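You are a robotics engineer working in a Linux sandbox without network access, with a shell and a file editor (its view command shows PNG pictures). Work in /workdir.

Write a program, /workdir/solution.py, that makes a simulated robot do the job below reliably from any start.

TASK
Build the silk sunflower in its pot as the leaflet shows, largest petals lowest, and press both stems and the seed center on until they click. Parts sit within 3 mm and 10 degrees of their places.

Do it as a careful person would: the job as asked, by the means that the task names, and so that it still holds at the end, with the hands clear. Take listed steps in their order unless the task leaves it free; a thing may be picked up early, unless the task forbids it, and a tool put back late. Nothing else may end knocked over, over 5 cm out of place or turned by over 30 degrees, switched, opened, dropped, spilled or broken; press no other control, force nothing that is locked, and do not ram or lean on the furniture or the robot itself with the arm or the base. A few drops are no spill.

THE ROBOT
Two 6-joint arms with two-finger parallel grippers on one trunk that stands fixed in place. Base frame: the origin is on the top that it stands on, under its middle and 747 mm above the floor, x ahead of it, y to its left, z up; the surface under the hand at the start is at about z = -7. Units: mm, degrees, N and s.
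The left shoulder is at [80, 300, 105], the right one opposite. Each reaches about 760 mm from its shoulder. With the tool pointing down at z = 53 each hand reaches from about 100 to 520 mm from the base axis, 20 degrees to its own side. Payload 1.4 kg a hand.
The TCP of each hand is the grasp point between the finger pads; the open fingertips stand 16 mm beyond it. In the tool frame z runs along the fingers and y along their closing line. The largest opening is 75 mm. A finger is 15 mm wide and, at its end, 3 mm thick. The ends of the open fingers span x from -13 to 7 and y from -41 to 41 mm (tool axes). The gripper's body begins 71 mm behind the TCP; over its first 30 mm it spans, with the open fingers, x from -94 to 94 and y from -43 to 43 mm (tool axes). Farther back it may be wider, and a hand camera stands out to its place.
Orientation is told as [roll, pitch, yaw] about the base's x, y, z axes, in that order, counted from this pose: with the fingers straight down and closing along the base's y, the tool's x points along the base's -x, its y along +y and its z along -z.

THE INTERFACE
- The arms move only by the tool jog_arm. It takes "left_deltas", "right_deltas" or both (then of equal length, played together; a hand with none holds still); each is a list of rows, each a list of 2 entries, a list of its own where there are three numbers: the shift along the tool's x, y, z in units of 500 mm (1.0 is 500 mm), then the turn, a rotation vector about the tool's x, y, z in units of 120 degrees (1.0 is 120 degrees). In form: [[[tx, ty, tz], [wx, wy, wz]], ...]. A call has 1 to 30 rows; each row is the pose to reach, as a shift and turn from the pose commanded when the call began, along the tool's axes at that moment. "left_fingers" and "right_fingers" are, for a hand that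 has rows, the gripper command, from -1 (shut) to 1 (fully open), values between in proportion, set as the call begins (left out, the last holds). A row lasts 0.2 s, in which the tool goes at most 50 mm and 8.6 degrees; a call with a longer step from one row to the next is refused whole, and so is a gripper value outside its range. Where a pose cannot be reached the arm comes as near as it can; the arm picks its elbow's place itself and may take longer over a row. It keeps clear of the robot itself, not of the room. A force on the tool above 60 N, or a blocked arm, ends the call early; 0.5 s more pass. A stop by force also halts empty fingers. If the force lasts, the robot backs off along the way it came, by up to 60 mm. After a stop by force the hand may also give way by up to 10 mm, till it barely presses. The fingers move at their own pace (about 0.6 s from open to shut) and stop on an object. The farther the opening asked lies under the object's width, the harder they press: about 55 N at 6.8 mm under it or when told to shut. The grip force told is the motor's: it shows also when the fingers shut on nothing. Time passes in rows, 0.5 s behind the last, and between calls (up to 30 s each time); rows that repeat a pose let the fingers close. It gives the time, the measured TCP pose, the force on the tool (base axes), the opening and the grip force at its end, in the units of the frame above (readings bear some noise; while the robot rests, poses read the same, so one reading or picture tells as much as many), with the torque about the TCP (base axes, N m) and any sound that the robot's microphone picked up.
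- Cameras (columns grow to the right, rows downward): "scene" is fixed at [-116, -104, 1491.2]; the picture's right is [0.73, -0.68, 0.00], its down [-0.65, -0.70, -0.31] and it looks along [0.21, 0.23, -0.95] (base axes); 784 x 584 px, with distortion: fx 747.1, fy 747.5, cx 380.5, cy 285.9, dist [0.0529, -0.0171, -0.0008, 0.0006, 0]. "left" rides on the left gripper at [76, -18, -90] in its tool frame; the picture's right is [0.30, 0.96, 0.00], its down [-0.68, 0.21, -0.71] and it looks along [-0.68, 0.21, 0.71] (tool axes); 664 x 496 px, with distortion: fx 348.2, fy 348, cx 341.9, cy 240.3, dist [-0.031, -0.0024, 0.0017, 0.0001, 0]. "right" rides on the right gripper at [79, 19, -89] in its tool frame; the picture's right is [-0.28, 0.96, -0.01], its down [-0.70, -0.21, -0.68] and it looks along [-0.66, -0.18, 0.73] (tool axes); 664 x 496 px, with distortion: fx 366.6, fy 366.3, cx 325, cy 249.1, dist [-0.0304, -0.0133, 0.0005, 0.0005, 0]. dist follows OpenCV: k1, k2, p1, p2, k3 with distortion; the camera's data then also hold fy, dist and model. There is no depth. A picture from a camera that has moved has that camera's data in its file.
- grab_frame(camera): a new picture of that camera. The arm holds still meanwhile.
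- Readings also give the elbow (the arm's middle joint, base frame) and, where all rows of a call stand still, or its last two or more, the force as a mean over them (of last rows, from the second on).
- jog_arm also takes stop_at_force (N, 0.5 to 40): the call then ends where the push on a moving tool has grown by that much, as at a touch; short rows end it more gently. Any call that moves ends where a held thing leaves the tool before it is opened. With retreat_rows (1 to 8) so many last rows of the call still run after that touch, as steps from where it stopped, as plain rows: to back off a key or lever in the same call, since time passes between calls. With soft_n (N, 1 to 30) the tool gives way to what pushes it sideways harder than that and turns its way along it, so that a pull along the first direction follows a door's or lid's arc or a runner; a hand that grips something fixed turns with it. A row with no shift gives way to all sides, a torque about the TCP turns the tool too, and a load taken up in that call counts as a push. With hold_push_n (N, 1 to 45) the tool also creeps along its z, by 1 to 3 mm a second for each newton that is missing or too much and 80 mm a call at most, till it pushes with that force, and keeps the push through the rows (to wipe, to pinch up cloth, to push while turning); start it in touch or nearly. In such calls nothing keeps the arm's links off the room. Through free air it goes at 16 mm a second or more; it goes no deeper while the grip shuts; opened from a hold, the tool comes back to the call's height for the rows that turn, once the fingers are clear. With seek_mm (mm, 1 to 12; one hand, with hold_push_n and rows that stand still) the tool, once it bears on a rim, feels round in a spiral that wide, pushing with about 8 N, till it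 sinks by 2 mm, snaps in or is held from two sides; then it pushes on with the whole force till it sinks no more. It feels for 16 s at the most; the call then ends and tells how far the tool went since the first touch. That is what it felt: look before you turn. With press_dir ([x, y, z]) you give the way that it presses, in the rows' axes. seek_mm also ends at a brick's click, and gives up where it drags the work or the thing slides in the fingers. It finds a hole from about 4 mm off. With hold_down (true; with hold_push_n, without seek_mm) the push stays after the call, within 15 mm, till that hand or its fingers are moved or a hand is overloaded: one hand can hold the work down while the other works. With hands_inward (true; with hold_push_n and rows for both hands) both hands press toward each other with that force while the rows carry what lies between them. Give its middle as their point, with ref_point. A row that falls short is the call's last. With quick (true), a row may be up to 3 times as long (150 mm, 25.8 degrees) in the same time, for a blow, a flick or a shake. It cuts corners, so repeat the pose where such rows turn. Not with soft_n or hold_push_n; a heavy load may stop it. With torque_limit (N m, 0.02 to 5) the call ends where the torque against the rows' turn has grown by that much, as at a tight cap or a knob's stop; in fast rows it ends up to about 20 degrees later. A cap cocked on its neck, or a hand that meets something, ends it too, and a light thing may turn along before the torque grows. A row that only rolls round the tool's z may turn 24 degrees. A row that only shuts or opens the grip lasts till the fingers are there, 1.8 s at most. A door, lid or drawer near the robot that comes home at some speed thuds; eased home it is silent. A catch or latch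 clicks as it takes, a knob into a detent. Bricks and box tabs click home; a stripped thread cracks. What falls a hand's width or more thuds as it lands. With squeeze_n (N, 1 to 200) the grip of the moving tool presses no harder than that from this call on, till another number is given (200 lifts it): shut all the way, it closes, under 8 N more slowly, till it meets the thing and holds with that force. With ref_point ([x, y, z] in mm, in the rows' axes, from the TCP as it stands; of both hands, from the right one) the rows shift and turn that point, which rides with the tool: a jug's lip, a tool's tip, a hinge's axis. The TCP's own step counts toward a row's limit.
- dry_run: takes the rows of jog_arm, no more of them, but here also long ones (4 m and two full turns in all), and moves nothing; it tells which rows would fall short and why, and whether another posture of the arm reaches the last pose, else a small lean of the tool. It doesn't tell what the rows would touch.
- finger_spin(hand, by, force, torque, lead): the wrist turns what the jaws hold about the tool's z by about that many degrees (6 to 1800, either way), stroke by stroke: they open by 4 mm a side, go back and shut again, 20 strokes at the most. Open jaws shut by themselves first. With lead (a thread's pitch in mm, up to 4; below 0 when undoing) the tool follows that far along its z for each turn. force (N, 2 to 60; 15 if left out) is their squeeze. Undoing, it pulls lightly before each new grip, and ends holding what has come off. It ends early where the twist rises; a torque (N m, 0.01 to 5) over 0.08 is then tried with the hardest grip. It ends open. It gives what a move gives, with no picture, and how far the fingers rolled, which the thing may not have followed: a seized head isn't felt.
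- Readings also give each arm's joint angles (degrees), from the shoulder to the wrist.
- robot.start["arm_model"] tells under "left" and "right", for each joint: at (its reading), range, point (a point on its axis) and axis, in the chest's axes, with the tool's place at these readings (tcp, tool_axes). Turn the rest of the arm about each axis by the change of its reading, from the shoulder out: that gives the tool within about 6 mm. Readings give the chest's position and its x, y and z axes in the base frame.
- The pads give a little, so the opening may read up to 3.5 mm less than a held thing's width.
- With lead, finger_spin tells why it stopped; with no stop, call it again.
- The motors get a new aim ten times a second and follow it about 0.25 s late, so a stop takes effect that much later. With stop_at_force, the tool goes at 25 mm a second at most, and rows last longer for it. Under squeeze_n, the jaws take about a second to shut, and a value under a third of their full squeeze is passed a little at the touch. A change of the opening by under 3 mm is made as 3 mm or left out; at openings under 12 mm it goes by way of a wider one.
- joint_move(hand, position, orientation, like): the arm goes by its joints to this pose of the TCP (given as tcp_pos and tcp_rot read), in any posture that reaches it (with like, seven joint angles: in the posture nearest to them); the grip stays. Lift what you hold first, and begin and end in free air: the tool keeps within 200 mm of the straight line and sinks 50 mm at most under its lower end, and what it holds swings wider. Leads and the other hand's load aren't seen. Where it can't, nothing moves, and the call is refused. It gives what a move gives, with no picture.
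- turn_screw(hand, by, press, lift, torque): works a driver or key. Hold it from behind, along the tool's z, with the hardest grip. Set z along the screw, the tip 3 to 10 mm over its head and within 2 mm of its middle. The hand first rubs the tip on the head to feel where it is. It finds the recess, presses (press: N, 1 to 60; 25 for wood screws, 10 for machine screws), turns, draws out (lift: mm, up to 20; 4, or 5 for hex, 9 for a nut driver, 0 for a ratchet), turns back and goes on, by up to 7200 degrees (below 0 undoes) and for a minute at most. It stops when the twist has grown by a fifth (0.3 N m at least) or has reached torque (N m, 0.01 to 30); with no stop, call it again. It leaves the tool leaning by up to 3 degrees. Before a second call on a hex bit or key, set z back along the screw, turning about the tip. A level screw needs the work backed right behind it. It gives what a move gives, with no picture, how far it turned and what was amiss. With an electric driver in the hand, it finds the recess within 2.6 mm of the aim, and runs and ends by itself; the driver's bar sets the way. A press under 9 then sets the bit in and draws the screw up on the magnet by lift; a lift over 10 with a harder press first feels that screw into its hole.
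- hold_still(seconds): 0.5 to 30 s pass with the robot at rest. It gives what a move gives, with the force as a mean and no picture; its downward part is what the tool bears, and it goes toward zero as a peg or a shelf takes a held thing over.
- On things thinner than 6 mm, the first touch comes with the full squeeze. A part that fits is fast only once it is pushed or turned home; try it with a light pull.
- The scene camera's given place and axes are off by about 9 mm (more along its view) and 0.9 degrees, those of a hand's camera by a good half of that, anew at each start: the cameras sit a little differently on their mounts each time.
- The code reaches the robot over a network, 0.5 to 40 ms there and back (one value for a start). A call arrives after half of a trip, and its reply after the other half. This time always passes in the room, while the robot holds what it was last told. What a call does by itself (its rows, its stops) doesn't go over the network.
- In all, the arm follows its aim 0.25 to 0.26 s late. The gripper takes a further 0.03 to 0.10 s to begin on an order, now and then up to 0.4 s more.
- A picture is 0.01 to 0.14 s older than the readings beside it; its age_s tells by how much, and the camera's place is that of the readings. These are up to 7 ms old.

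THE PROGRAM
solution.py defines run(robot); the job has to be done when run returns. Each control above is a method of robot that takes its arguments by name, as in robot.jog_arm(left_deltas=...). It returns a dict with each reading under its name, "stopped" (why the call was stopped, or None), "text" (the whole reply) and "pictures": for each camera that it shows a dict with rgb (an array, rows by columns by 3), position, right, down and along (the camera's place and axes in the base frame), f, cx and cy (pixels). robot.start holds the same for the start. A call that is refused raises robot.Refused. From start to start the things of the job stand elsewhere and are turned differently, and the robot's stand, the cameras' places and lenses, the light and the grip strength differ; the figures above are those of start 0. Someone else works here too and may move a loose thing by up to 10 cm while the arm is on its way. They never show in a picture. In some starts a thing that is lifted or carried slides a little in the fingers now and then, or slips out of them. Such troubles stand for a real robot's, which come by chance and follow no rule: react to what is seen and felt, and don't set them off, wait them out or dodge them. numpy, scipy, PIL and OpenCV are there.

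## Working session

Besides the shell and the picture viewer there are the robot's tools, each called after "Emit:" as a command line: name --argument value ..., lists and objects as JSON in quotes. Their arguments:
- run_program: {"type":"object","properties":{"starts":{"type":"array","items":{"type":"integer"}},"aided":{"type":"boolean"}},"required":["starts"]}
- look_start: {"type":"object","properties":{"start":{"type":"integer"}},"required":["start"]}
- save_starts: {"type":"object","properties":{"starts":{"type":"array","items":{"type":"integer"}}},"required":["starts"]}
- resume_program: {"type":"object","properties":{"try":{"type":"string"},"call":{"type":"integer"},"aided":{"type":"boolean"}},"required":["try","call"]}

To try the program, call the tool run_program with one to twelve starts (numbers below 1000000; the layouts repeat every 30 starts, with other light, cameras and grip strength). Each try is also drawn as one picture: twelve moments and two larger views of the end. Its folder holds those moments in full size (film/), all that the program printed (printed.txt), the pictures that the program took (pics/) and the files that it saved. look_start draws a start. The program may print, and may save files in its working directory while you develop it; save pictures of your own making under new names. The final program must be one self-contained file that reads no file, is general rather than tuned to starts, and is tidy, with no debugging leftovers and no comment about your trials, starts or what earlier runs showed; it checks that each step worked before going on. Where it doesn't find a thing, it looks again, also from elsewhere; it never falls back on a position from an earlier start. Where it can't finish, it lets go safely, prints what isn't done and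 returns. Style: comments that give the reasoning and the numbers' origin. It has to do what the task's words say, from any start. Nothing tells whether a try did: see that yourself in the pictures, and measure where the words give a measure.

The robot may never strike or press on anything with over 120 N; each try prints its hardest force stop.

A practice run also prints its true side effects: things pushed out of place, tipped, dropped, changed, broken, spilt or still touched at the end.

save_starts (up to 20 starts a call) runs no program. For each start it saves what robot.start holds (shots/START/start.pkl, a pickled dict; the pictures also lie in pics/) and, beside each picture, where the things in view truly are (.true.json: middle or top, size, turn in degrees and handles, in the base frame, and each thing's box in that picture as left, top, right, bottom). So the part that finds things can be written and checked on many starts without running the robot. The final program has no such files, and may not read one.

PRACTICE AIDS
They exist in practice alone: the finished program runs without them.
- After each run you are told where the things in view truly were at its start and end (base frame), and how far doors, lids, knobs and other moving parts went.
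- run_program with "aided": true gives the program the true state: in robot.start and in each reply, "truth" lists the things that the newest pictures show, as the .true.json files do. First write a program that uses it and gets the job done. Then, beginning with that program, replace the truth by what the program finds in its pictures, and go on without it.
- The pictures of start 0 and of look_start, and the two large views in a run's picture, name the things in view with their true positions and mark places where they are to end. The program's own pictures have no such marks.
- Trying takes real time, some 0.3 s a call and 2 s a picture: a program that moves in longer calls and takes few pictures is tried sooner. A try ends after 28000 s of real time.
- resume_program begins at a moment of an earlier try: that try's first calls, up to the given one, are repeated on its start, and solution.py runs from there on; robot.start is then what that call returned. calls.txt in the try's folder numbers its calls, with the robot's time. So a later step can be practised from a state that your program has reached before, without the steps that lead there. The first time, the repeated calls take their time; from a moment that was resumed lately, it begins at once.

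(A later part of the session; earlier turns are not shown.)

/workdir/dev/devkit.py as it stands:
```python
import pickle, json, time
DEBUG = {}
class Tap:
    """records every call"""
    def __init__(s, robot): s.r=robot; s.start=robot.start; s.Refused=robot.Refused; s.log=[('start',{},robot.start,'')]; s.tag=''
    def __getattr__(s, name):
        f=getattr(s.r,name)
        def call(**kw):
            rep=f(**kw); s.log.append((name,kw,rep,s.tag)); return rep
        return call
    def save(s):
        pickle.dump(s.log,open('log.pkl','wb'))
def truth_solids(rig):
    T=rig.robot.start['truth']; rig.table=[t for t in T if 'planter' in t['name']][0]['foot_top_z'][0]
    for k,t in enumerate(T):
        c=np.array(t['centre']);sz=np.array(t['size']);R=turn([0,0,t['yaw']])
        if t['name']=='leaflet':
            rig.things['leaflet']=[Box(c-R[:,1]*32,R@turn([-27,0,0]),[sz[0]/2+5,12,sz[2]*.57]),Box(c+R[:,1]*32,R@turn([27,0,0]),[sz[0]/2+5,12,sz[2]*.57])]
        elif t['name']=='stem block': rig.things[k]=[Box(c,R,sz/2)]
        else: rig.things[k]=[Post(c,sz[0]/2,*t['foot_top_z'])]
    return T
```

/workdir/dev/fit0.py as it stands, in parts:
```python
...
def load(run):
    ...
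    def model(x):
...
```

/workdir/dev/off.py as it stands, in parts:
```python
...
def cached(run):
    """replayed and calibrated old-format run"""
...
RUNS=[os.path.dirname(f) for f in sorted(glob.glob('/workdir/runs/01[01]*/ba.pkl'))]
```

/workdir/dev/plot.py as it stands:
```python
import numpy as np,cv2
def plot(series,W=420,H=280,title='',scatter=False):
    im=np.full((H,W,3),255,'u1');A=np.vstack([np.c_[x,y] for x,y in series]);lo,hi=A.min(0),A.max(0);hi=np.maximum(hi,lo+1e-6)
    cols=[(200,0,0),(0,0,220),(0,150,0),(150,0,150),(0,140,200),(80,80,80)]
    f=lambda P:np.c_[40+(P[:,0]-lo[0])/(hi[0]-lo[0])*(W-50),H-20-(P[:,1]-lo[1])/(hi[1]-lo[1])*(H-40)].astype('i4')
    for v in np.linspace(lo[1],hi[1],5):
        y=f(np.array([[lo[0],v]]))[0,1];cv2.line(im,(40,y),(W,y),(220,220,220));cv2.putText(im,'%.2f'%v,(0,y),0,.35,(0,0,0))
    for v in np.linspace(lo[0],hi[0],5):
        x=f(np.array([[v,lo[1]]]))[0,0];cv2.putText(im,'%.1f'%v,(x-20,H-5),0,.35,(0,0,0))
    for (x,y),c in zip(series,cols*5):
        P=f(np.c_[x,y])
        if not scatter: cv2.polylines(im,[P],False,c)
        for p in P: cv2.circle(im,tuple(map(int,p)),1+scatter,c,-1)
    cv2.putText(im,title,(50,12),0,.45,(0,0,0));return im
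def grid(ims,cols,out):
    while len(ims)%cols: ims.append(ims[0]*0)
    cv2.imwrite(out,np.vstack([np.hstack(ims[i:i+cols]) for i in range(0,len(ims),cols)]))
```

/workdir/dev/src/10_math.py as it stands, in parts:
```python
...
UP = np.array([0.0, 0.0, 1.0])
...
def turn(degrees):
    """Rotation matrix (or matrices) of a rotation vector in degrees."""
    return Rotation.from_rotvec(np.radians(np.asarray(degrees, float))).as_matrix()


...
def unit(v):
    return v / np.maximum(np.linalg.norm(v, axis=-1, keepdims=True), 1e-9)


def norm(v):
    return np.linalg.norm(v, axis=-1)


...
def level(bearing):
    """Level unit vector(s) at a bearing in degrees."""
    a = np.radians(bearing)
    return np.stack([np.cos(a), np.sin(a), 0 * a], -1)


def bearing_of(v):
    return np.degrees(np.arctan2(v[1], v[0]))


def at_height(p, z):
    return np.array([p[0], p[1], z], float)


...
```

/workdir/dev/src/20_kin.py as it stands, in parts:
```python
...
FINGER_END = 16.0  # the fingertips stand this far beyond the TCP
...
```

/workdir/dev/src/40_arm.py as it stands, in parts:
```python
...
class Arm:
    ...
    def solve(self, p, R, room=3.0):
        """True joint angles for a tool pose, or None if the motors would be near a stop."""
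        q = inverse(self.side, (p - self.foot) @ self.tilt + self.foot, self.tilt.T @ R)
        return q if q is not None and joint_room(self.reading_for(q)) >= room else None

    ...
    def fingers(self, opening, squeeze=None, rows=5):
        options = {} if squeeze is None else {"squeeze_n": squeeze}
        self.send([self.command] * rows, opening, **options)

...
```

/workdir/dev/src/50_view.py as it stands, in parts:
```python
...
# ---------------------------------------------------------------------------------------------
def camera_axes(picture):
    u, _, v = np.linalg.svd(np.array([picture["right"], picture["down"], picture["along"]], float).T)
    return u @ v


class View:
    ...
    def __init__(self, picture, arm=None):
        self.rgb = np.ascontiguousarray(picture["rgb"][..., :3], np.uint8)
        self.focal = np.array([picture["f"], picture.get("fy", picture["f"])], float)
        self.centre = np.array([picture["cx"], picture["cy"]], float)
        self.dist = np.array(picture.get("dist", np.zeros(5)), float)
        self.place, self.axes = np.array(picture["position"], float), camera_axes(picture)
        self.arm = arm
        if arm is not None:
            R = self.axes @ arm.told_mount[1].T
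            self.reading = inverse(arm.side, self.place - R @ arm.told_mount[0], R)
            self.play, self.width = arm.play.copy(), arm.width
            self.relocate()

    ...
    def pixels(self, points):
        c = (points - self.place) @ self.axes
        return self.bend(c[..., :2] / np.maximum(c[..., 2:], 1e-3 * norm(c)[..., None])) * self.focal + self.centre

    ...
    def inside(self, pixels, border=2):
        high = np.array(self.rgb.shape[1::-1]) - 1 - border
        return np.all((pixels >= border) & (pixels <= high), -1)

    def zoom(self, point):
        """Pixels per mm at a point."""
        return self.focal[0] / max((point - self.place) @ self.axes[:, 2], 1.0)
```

View /workdir/viz/a.png

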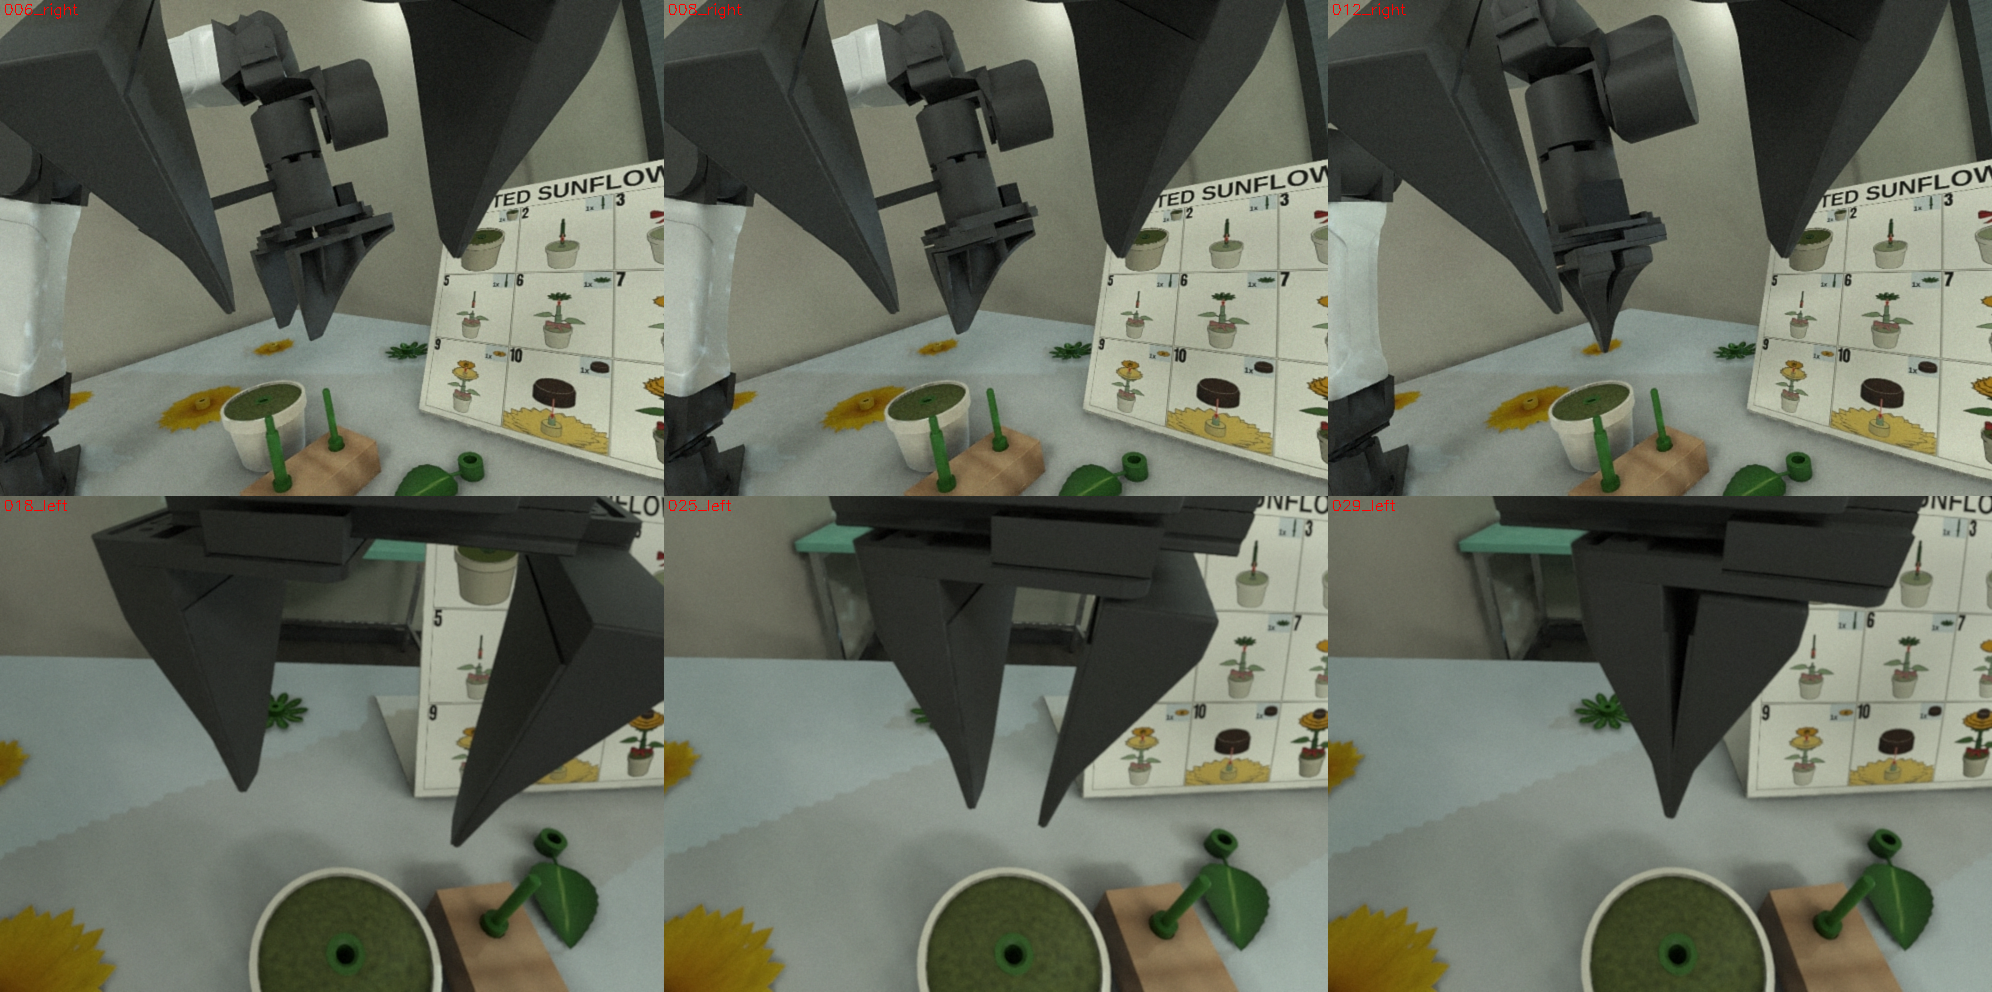

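```bash
cd /workdir && cat > dev/t.py <<'E'
exec(open('/workdir/dev/off.py').read())
ims=[];k=7
for r in RUNS[2:5]:
    rig,V,T=cached(r)
    for a in rig.arms:
        vs=[v for v in V if v.arm is a];m=np.mean([np.log(v.rgb.mean(2)+8) for v in vs],0);v=vs[0];p,R=v.tool
        m=np.clip((m-3.3)/1.7*255,0,255).astype('u1')
        x,z=np.meshgrid(np.arange(-45*k,20*k)/k,np.arange(-65*k,25*k)/k)
        y=np.sign(-a.mount[0][1])*37.5
        px=v.pixels(p+np.stack([x,0*x+y,z],-1)@R.T).astype('f4');im=cv2.cvtColor(cv2.remap(m,px[...,0],px[...,1],cv2.INTER_CUBIC),8)
        for xx in range(-40,20,10):
            for zz in range(-60,25,10): cv2.circle(im,((xx+45)*k,(zz+65)*k),3 if xx==zz==0 else 1,(0,0,255),-1)
        ims.append(im);print(a.mount[0],a.told_mount[0])
grid(ims,3,'viz/a.png')
E
python3 dev/t.py
```

```text
[ 85.91 -13.48 -94.76] [ 82.34 -11.23 -92.54]
[ 82.91  23.77 -97.75] [ 80.06  20.78 -91.51]
[ 73.9  -12.73 -77.59] [ 82.95 -15.01 -90.23]
[ 76.88  20.8  -85.79] [ 76.89  18.8  -91.88]
[ 76.45 -18.92 -92.69] [ 80.96 -19.78 -95.45]
[  81.46   18.13 -105.27] [ 78.01  12.54 -94.96]
```

View /workdir/viz/a.png

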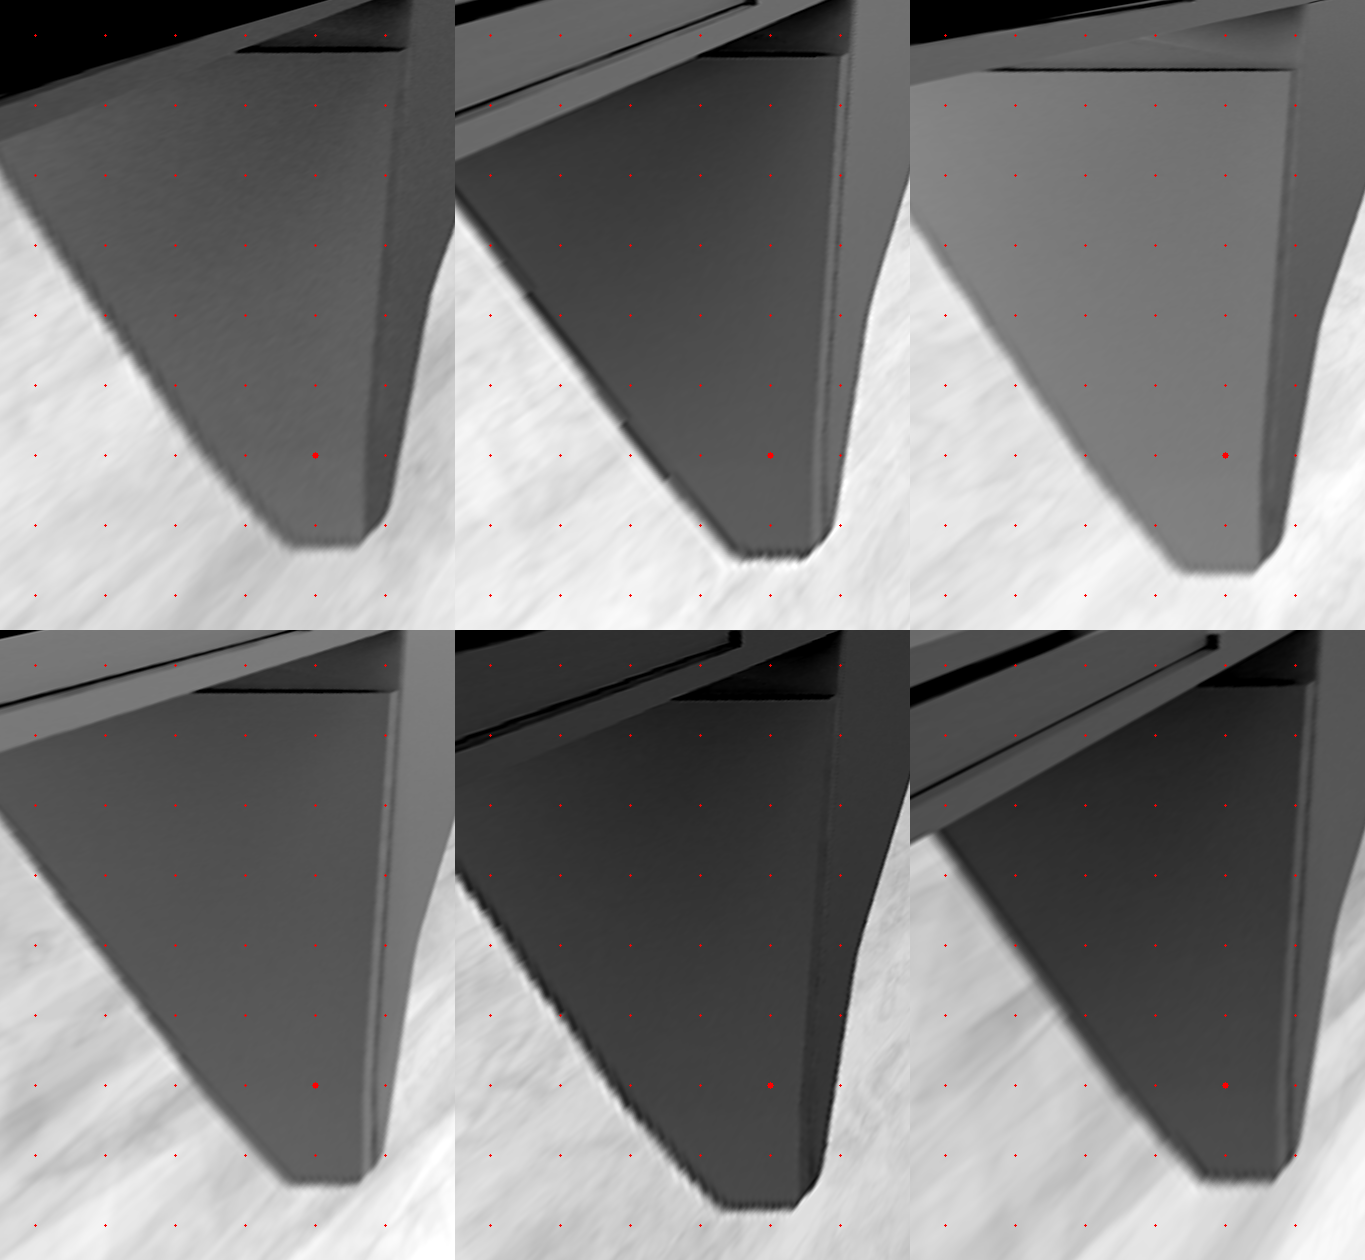

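```bash
cd /workdir && cat > dev/src/62_edges.py <<'E'
# ---------------------------------------------------------------------------------------------
# Measuring: a model's edges are drawn into the pictures and moved until they lie on real edges.
# ---------------------------------------------------------------------------------------------
# How much a colour looks like a kind of surface. Only differences across an edge are used, so
# the cameras' colour casts do not matter.
def green(c):
    return (2 * c[..., 1] - c[..., 0] - c[..., 2]) / (c.sum(-1) + 30) * 2


def pure_green(c):
    return (c[..., 1] - c[..., 0]) / (c.sum(-1) + 30) * 4


def red(c):
    return (c[..., 0] - c[..., 1]) / (c.sum(-1) + 30) * 2


def dark(c):
    return -np.log(c.sum(-1) + 30)


def pale(c):
    return np.log(c.min(-1) + 10)


class Edges:
    """Points on a model's edges, with a direction that points outward in the picture.

    `tint` tells what the inner side should look like; None stands for any change of colour.
    """

    def __init__(self, points, tangents, outward, tint):
        self.points, self.tangents, self.outward, self.tint = points, tangents, outward, tint

    def keep(self, chosen):
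        return Edges(self.points[chosen], self.tangents[chosen], self.outward[chosen], self.tint)

    def drawn(self, view, p, R):
        """Pixels and their outward normals."""
        points = p + self.points @ R.T
        pixels = view.pixels(points)
        normals = unit(view.pixels(points + 0.2 * self.tangents @ R.T) - pixels)[:, ::-1] * [1, -1]
        side = ((view.pixels(points + 0.2 * self.outward @ R.T) - pixels) * normals).sum(1, keepdims=True)
        return pixels, normals * np.where(side < 0, -1, 1)


def colours_at(view, pixels):
    flat = pixels.reshape(len(pixels), -1, 2).astype(np.float32)
    return cv2.remap(view.smooth, flat, None, cv2.INTER_LINEAR,
                     borderMode=cv2.BORDER_REPLICATE).reshape(pixels.shape[:-1] + (3,))


def edge_strength(view, pixels, normals, tint):
    """From 0 to 1: how clear an edge of the right kind runs through these pixels."""
    inner, before, behind, outer = (colours_at(view, pixels + k * normals) for k in (-2.0, -0.8, 0.8, 2.0))
    step = norm(before - behind) / np.sqrt(before.mean(-1) + behind.mean(-1) + 30)
    strength = step / (step + 1.0)
    if tint is not None:
        strength = strength * np.clip((tint(inner) - tint(outer)) / 0.08, 0, 1)
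    return strength * view.inside(pixels, 3)


def best_shift(view, drawn, reach):
    """The shift of the whole drawing (pixels) that puts most of it on edges."""
    best = np.zeros(2)
    for spacing, count in ((2.0, int(reach / 2) + 1), (0.7, 3)):
        steps = np.arange(-count, count + 1) * spacing
        shifts = best + np.stack(np.meshgrid(steps, steps), -1).reshape(-1, 2)
        score = sum(edge_strength(view, pixels[::2, None] + shifts, normals[::2, None], tint).sum(0)
                    for pixels, normals, tint in drawn)
        best = shifts[np.argmax(score * (1 - 0.1 * (norm(shifts) / reach) ** 2))]
    return best


def nearest_edges(view, pixels, normals, tint, reach):
    """For each point: the way along its normal to the edge (pixels), and that edge's strength."""
    steps = np.arange(-reach - 0.5, reach + 0.6, 0.5)
    spots = pixels[:, None] + steps[:, None] * normals[:, None]
    along = normals[:, None, ::-1] * [1, -1]
    strength = np.mean([edge_strength(view, spots + k * along, normals[:, None], tint) for k in (-1, 0, 1)], 0)
    peak = (strength * (1 - 0.3 * (steps / reach) ** 2))[:, 1:-1].argmax(1) + 1
    a, b, c = (strength[np.arange(len(peak)), peak + k] for k in (-1, 0, 1))
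    fine = np.clip(0.5 * (a - c) / np.minimum(a - 2 * b + c, -1e-6), -1, 1)
    return steps[peak] + 0.5 * fine, b * (b >= np.maximum(a, c) - 0.01)


class Fit:
    """Where a model was found: place, axes and size, and the share of its edges that were seen."""

    def __init__(self, p, R, scale, shares=(0.0,), spread=None):
        self.p, self.R, self.scale, self.shares, self.spread = p, R, scale, shares, spread
        self.share = min(shares)

    @property
    def lean(self):
        return np.degrees(np.arccos(np.clip(self.R[2, 2], -1, 1)))


def fit_model(model, views, p, R, scale, spread, search=0.0, slack=0.35):
    """Fit a model's pose to all views at once.

    `spread` is how far the guess may be off: three shifts (mm) and three turns (degrees) along
    the guess's own axes, and the scale. `search` (mm) first slides the drawing over each picture.
    `slack` (mm) is how far each picture may be off on its own, for the play in the gears.
    """
    def pose(x):
        return p + R @ x[:3], R @ turn(x[3:6]) * (scale + x[6])

    # Behind the pose come, for each view: its shift, and how much blur swells or shrinks things.
    zooms = [view.zoom(p) for view in views]
    spreads = np.r_[np.maximum(spread, 1e-4), np.ravel([[slack * z + 1e-3] * 2 + [0.3] * 2 for z in zooms])]
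    x = np.zeros(len(spreads))
    for reach in (4.0, 3.0, 2.0, 2.0, 1.5):
        rows, misfits, weights, shares = [], [], [], []
        here = pose(x)
        for k, view in enumerate(views):
            groups = [edges.keep(view.shows(here[0] + edges.points @ here[1].T, model.is_hand))
                      for edges in model.edges(np.linalg.solve(here[1], view.place - here[0]))]
            groups = [edges for edges in groups if len(edges.points)]
            drawn = [(*edges.drawn(view, *here), edges.tint) for edges in groups]
            own = slice(7 + 4 * k, 11 + 4 * k)
            shift = best_shift(view, drawn, search * zooms[k]) if search and drawn else x[own][:2]
            seen = []
            for edges, (pixels, normals, tint) in zip(groups, drawn):
                way, strength = nearest_edges(view, pixels + shift, normals, tint, reach)
                slope = np.zeros((len(way), len(x)))
                for i in range(7):
                    nudged = pose(x + 1e-3 * np.eye(len(x))[i])
                    slope[:, i] = ((view.pixels(nudged[0] + edges.points @ nudged[1].T) - pixels) * normals).sum(1) * 1e3
                slope[:, own] = np.c_[normals, np.tile([tint is dark, tint is not dark], (len(way), 1))]
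                misfit = way + normals @ shift - slope[:, own] @ x[own]
                rows.append(slope)
                misfits.append(misfit)
                weights.append(np.clip((strength - 0.15) / 0.35, 0, 1))
                seen.append((strength > 0.25) & (np.abs(misfit) < 0.9))
            shares.append(np.concatenate(seen).sum() / max(sum(map(len, seen)), 30) if seen else 0.0)
        if not rows:
            return Fit(p, R, scale)
        slope, misfit, weight = np.vstack(rows), np.concatenate(misfits), np.concatenate(weights)
        change, tolerance = np.zeros(len(x)), np.geomspace(30 if search else reach, 0.35 * reach, 6)
        for limit in tolerance:
            # Neighbouring points share their errors, so each counts as good to about a pixel.
            w = weight / (1 + ((misfit - slope @ change) / limit) ** 2) ** 2
            normal = slope.T @ (w[:, None] * slope) + np.diag(spreads ** -2.0)
            change = np.linalg.solve(normal, slope.T @ (w * misfit) - x / spreads ** 2)
        x, search = x + change, 0.0
    DEBUG.update(fitx=x)
    return Fit(p + R @ x[:3], R @ turn(x[3:6]), scale + x[6], shares, np.sqrt(np.diag(np.linalg.inv(normal))[:7]))


class Round:
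    """A turned part: its profile as (radius, height) from the middle of its top, downward."""

    is_hand = False

    def __init__(self, profile, tint, rims=(), lowest=-np.inf, spacing=1.0):
        self.profile, self.tint, self.spacing = np.array(profile, float), tint, spacing
        self.rims = rims  # circles on its top: radius, height, tint of the inner side, arc (degrees)
        self.lowest = lowest  # the outline is not looked for below this height

    def covers(self, eye, points):
        """Whether the lines from the eye through the points meet the part."""
        tall = np.diff(self.profile[:, 1]) < 0
        (r0, z0), (r1, z1) = self.profile[:-1][tall].T, self.profile[1:][tall].T
        rays = points - eye
        run = rays[:, None, :2] / np.where(np.abs(rays[:, 2]) < 1e-3, 1e-3, rays[:, 2])[:, None, None]
        start, change = eye[:2] + run * (z0 - eye[2])[:, None], run * (z1 - z0)[:, None]
        a, b = (change ** 2).sum(2) - (r1 - r0) ** 2, (start * change).sum(2) - r0 * (r1 - r0)
        c, u = (start ** 2).sum(2) - r0 ** 2, np.clip(-b / np.maximum(a, 1e-9), 0, 1)
        return (np.minimum(np.minimum(c, a + 2 * b + c), (a * u + 2 * b) * u + c) < 0).any(1)

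    def circle(self, eye, radius, z, arc=(0, 180)):
        angles = np.linspace(-180, 180, max(int(6.3 * radius / self.spacing), 30), endpoint=False)
        angles = angles[(np.abs(angles) >= arc[0]) & (np.abs(angles) <= arc[1])] + bearing_of(eye)
        return radius * level(angles) + z * UP, level(angles + 90), level(angles)

    def edges(self, eye):
        parts = [self.circle(eye, r, z)[:2] for r, z in self.profile]
        for (r0, z0), (r1, z1) in zip(self.profile, self.profile[1:]):
            if z0 - z1 > 3:
                cosine = (r0 + (r1 - r0) * (eye[2] - z0) / (z1 - z0)) / max(norm(eye[:2]), 1e-3)
                shares = np.linspace(0, 1, int((z0 - z1) / self.spacing) + 2)[1:-1, None]
                for sign in (1, -1) if abs(cosine) < 1 else ():
                    out = level(bearing_of(eye) + sign * np.degrees(np.arccos(cosine)))
                    top, bottom = r0 * out + z0 * UP, r1 * out + z1 * UP
                    parts.append((top + shares * (bottom - top), np.tile(unit(bottom - top), (len(shares), 1))))
        points, tangents = (np.vstack(column) for column in zip(*parts))
        across = unit(np.cross(tangents, points - eye))
        one, other = self.covers(eye, points + 0.1 * across), self.covers(eye, points - 0.1 * across)
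        outline = Edges(points, tangents, np.where(one[:, None], -across, across), self.tint)
        return ([outline.keep((one != other) & (points[:, 2] > self.lowest))]
                + [Edges(*self.circle(eye, r, z, arc), tint) for r, z, tint, arc in self.rims if eye[2] > z + 5])


class Fingertips:
    """The last 30 mm of both open fingers, in the tool frame."""

    is_hand = True

    def __init__(self, width, shape=None):
        (a0, a1, a2), (b0, b1, b2) = FINGER_SECTIONS if shape is None else shape
        corners = np.array([[x, y + width / 2, z] for x0, x1, thick, z in ((a0, a1, a2, FINGER_END), (b0, b1, b2, -14))
                            for x in (x0, x1) for y in (0, thick)])
        self.fingers = corners, corners * [1, -1, 1]

    def edges(self, eye):
        parts = []
        for corners in self.fingers:
            seen = (corners - eye)[:, :2] / (corners - eye)[:, 2:]
            ring = corners[cv2.convexHull(seen.astype(np.float32), returnPoints=False)[:, 0]]
            for a, b in zip(ring, np.roll(ring, 1, 0)):
                if max(a[2], b[2]) > 0:
                    points = a + np.linspace(0, 1, int(norm(b - a) * 1.5) + 3)[1:-1, None] * (b - a)
                    across = unit(np.cross(b - a, a - eye))
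                    across *= np.sign(across @ (a - corners.mean(0)))
                    parts.append((points, 0 * points + unit(b - a), 0 * points + across))
        return [Edges(*(np.vstack(column) for column in zip(*parts)), dark)]
E
python3 - <<'E'
p='/workdir/dev/src/50_view.py';s=open(p).read()
s=s.replace('''        self.focal = np''','''        self.smooth = cv2.GaussianBlur(self.rgb.astype(np.float32), (0, 0), 0.6)
        self.focal = np''',1)
s=s.replace('''    def zoom(self, point):''','''    def shows(self, points, through_fingers=False):
        """Whether points lie in the picture and are not hidden by this hand's fingers."""
        shown = self.inside(self.pixels(points), 5)
        if self.arm is None or through_fingers:
            return shown
        p, R = self.tool
        eye, rays = R.T @ (self.place - p), (points - self.place) @ R
        for sign in (1, -1):
            for faces in FINGER_FACES:
                normals = faces[:, :3] * [1, sign, 1]
                room = faces[:, 3] + 1.2 + faces[:, 1] * self.width / 2 - normals @ eye
                closing = rays @ normals.T
                share = room / np.where(np.abs(closing) < 1e-9, 1e-9, closing)
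                shown &= (np.where(closing < 0, share, 0).max(1) > np.where(closing >= 0, share, 1).min(1).clip(None, 1))
        return shown

    def zoom(self, point):''')
s=s.replace('''def camera_axes(picture):''','''# A finger's cross-section at its end and 30 mm behind: far x, near x, thickness (tool frame).
FINGER_SECTIONS = np.array([[-5.5, 5.0, 2.5], [-27.0, 8.0, 8.0]])
# A whole finger and its carriage as faces n . (x, y from the pad, z) <= d, to tell what they hide.
FINGER_FACES = [np.array([[0, -1, 0, 0], [0, 0, 1, 16], [1, 0, 0.1, 6.8], [-0.8, 0, 0.6, 14], [0, 0.95, 0.3, 7.2]]),
                np.array([[0, 0, 1, -62], [1, 0, 0, 15], [-1, 0, 0, 100]], float)]


def camera_axes(picture):''')
open(p,'w').write(s)
E
cat >> dev/off.py <<'E'
def overlay(v,model,f,half=None,k=3,size=240,centre=None):
    R=f.R*f.scale;c=v.pixels(f.p if centre is None else centre);half=half or size/k/2;k=size/half/2
    M=np.array([[-k,0,size/2+k*c[0]],[0,-k,size/2+k*c[1]]]) if v.arm else np.array([[k,0,size/2-k*c[0]],[0,k,size/2-k*c[1]]])
    im=cv2.warpAffine(v.rgb[...,::-1],M,(size,size),flags=cv2.INTER_CUBIC);im=(255*(im/255.)**.8).astype('u1')
    for e in model.edges(np.linalg.solve(R,v.place-f.p)):
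        if not len(e.points): continue
        e=e.keep(v.shows(f.p+e.points@R.T,model.is_hand))
        if not len(e.points): continue
        px,n=e.drawn(v,f.p,R);w,s=nearest_edges(v,px,n,e.tint,2.)
        for a,b,g in zip(px,px+w[:,None]*n,s):
            a=M@np.r_[a,1];cv2.circle(im,(int(a[0]*16),int(a[1]*16)),12,(255,255,255) if g>.25 else (255,0,255),-1,shift=4)
    cv2.putText(im,' '.join('%.2f'%s for s in f.shares),(2,12),0,.4,(0,0,255))
    return im
E
cat > dev/fing.py <<'E'
exec(open('/workdir/dev/off.py').read())
import copy
vs=[]
for r in RUNS:
    rig,V,T=cached(r)
    for a in rig.arms:
        w=[v for v in V if v.arm is a and v.tag=='cal'];v=copy.copy(w[0]);v.smooth=np.percentile([x.smooth for x in w],70,axis=0).astype('f4');v.rgb=v.smooth.astype('u1');vs.append(v)
shape=FINGER_SECTIONS.copy()
for it in range(4):
    fits=[fit_model(Fingertips(75,shape),[v],*v.tool,1.,[3,3,3,.01,.01,.01,0],4,0) for v in vs]
    D=np.array([v.tool[1].T@(f.p-v.tool[0]) for v,f in zip(vs,fits)])
    # joint fit of the shape
    obs=[]
    for v,f in zip(vs,fits):
        eye=f.R.T@(v.place-f.p);e=Fingertips(75,shape).edges(eye)[0];px,n=e.drawn(v,f.p,f.R);w,s=nearest_edges(v,px,n,dark,3.);obs.append((px+w[:,None]*n)[s>.4])
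    def res(x):
        out=[];m=Fingertips(75,x[:6].reshape(2,3))
        for i,(v,o) in enumerate(zip(vs,obs)):
            p=v.tool[0]+v.tool[1]@x[6+3*i:9+3*i];xy=v.flat(o)*350;d=[]
            for c in m.fingers:
                q=(p+c@v.tool[1].T-v.place)@v.axes;h=cv2.convexHull((q[:,:2]/q[:,2:]*350).astype('f4'),returnPoints=False)[:,0];q=(q[:,:2]/q[:,2:]*350)[h]
                nn=unit(np.roll(q,-1,0)-q)[:,::-1]*[1,-1];nn*=np.sign(((q-q.mean(0))*nn).sum(1))[:,None];d.append((xy@nn.T-(q*nn).sum(1)).max(1))
            out.append(np.minimum(*d))
        return np.r_[np.concatenate(out),x[6:]/3]
    s=least_squares(res,np.r_[shape.ravel(),D.ravel()],loss='soft_l1',f_scale=.5,diff_step=None);shape=s.x[:6].reshape(2,3);print(shape.ravel(),np.median(abs(s.fun)))
print(D,D.mean(0),D.std(0),np.array([f.spread[:3] for f in fits]).mean(0));print(np.array([v.arm.mount[0]-v.arm.told_mount[0] for v in vs]))
m=Fingertips(75,shape);grid([overlay(v,m,f,k=2,size=560)[130:400] for v,f in list(zip(vs,fits))[:8]],2,'viz/a.png')
E
python3 dev/fing.py
```

```text
[ -5.97   5.53   2.82 -29.14   6.49   7.79] 0.18950730362858081
[ -5.9    5.85   2.73 -29.48   6.24   7.93] 0.16498097352582874
[ -5.88   5.91   2.69 -29.55   6.21   7.95] 0.17141227249726398
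[ -5.89   5.93   2.68 -29.55   6.2    7.96] 0.17180653660138034
[[-0.43 -0.41 -1.64]
 [ 0.25 -0.24 -1.69]
 [-0.57  0.53 -2.16]
 [-0.26  0.46 -1.17]
 [-0.06  0.45 -1.58]
 [ 0.3   0.4  -1.95]
 [-0.42 -0.7  -0.33]
 [ 0.16 -0.4  -0.93]
 [-0.62 -1.17 -0.36]
 [ 0.49 -0.6  -0.63]
 [ 0.42 -0.18 -0.86]
 [-0.41  0.69 -1.69]
 [ 0.32 -0.48 -0.75]
 [-0.17 -0.17 -1.01]
 [ 0.38  0.19 -0.83]
 [ 0.13 -0.27 -1.65]] [-0.03 -0.12 -1.2 ] [0.37 0.51 0.55] [0.07 0.04 0.28]
[[ -2.65   3.78   0.77]
 [ -3.75   4.99   8.3 ]
 [  1.54   0.14   1.49]
 [  1.67   2.86   5.98]
 [  3.57  -2.25  -2.22]
 [  2.85   2.99  -6.24]
 [ -9.05   2.28  12.64]
 [ -0.     2.     6.1 ]
 [ -4.52   0.86   2.76]
 [  3.45   5.58 -10.31]
 [  7.59  -2.65  -6.61]
 [ -3.09   4.82  -1.27]
 [ -3.18  -0.01   6.08]
 [  0.22   6.48   8.01]
 [  1.11   3.7   -5.07]
 [  8.08   5.02  -0.86]]
```

View /workdir/viz/a.png

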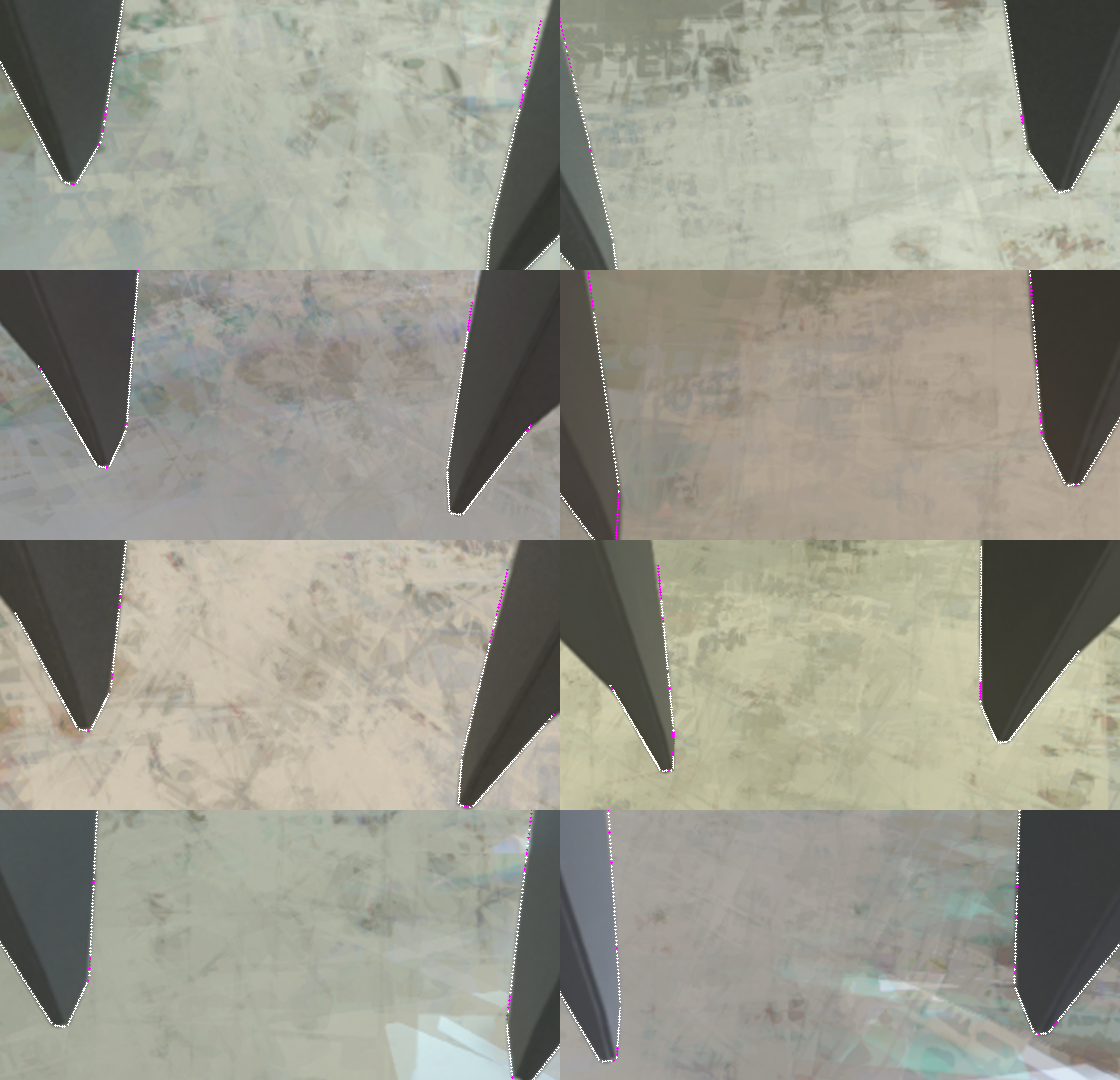

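```bash
cd /workdir && python3 - <<'E'
p='/workdir/dev/src/62_edges.py';s=open(p).read()
s=s[:s.index("\n\nclass Fingertips:")]
s=s.replace("    is_hand = False\n\n","").replace(", model.is_hand","")
open(p,'w').write(s)
p='/workdir/dev/src/50_view.py';s=open(p).read()
s=s.replace('''# A finger's cross-section at its end and 30 mm behind: far x, near x, thickness (tool frame).
FINGER_SECTIONS = np.array([[-5.5, 5.0, 2.5], [-27.0, 8.0, 8.0]])
''','').replace(", through_fingers=False","").replace(" or through_fingers","").replace("[0, 0, 1, 16], [1, 0, 0.1, 6.8]","[0, 0, 1, 15], [1, 0, 0.06, 6.8]")
open(p,'w').write(s)
p='/workdir/dev/off.py';s=open(p).read()
s=s.replace(",model.is_hand","")
open(p,'w').write(s)
E
cat > dev/t.py <<'E'
import json,glob,numpy as np,pickle
np.set_printoptions(suppress=True,precision=2,linewidth=200)
D={}
for k in range(40):
    T={}
    for f in glob.glob(f'shots/{k}/pics/*.true.json'):
        j=json.load(open(f));j=j if isinstance(j,list) else j[[x for x in j if isinstance(j[x],list)][0]]
        for t in j: T[t['name']]=t
    if 'weighted cream planter' not in T: continue
    s=T['weighted cream planter']['size'][0]/100;tb=T['weighted cream planter']['foot_top_z'][0]
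    for n,t in T.items(): D.setdefault(n,[]).append(np.r_[t['size'],np.array(t['foot_top_z'])-tb]/s)
for n,v in D.items(): print(n,len(v),np.mean(v,0),np.std(v,0))
E
python3 dev/t.py
cat > dev/t.py <<'E'
exec(open('/workdir/dev/off.py').read())
ims=[]
for r in RUNS[2:8]:
    rig,V,T=cached(r)
    for nm in ('planter','bow','leaf','calyx','large','seed'):
        best=None
        for t in T:
            if nm in t['name'] and t['name']!='leaflet':
                c=at_height(t['centre'],t['foot_top_z'][1])
                if nm=='leaf': c=c-39*level(t['yaw'])
                for v in V:
                    if v.arm and v.shows(c[None])[0] and v.inside(v.pixels(c),40) and (best is None or v.zoom(c)>best[0]): best=v.zoom(c),v,c
        z,v,c=best;c=v.pixels(c);k=240/(z*(70 if nm in('seed','planter') else 42))
        im=cv2.warpAffine(v.rgb[...,::-1],np.array([[-k,0,120+k*c[0]],[0,-k,100+k*c[1]]]),(240,240),flags=cv2.INTER_CUBIC);ims.append((255*(im/255.)**.75).astype('u1'))
grid(ims,6,'viz/a.png')
E
python3 dev/t.py
```

```text
weighted cream planter 40 [100.   100.    66.71   0.    66.64] [0.   0.   0.32 0.   0.55]
red bow collar 40 [86.68 53.69 15.31  0.   15.21] [0.34 0.29 0.23 0.   0.37]
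silk leaf 40 [102.85  54.46  15.31   0.    15.21] [0.33 0.35 0.23 0.   0.37]
green calyx 40 [84.18 80.11  9.47 -1.79  9.73] [0.41 0.38 0.3  0.4  0.33]
large petal ring 40 [146.3  139.25  18.29  -2.06  12.6 ] [0.48 0.48 0.24 0.31 0.42]
middle petal ring 40 [124.32 118.34  13.12  -0.84  13.15] [0.43 0.35 0.28 0.35 0.47]
small petal ring 40 [98.79 93.9  11.38 -2.11 11.73] [0.4  0.32 0.25 0.31 0.4 ]
long lower stem 40 [ 17.27  17.27  95.34   5.7  100.93] [0.25 0.25 0.4  0.38 0.65]
thick upper stem 40 [15.31 15.31 90.06  5.7  95.69] [0.23 0.23 0.45 0.38 0.46]
brown seed center 40 [49.52 49.52 20.02  0.   19.94] [0.34 0.34 0.3  0.   0.38]
stem block 40 [ 57.26 123.89  34.23   0.    34.23] [0.35 0.47 0.28 0.   0.38]
leaflet 39 [412.02 188.89 260.16   0.   260.19] [21.63 10.01 13.75  0.   13.78]
```

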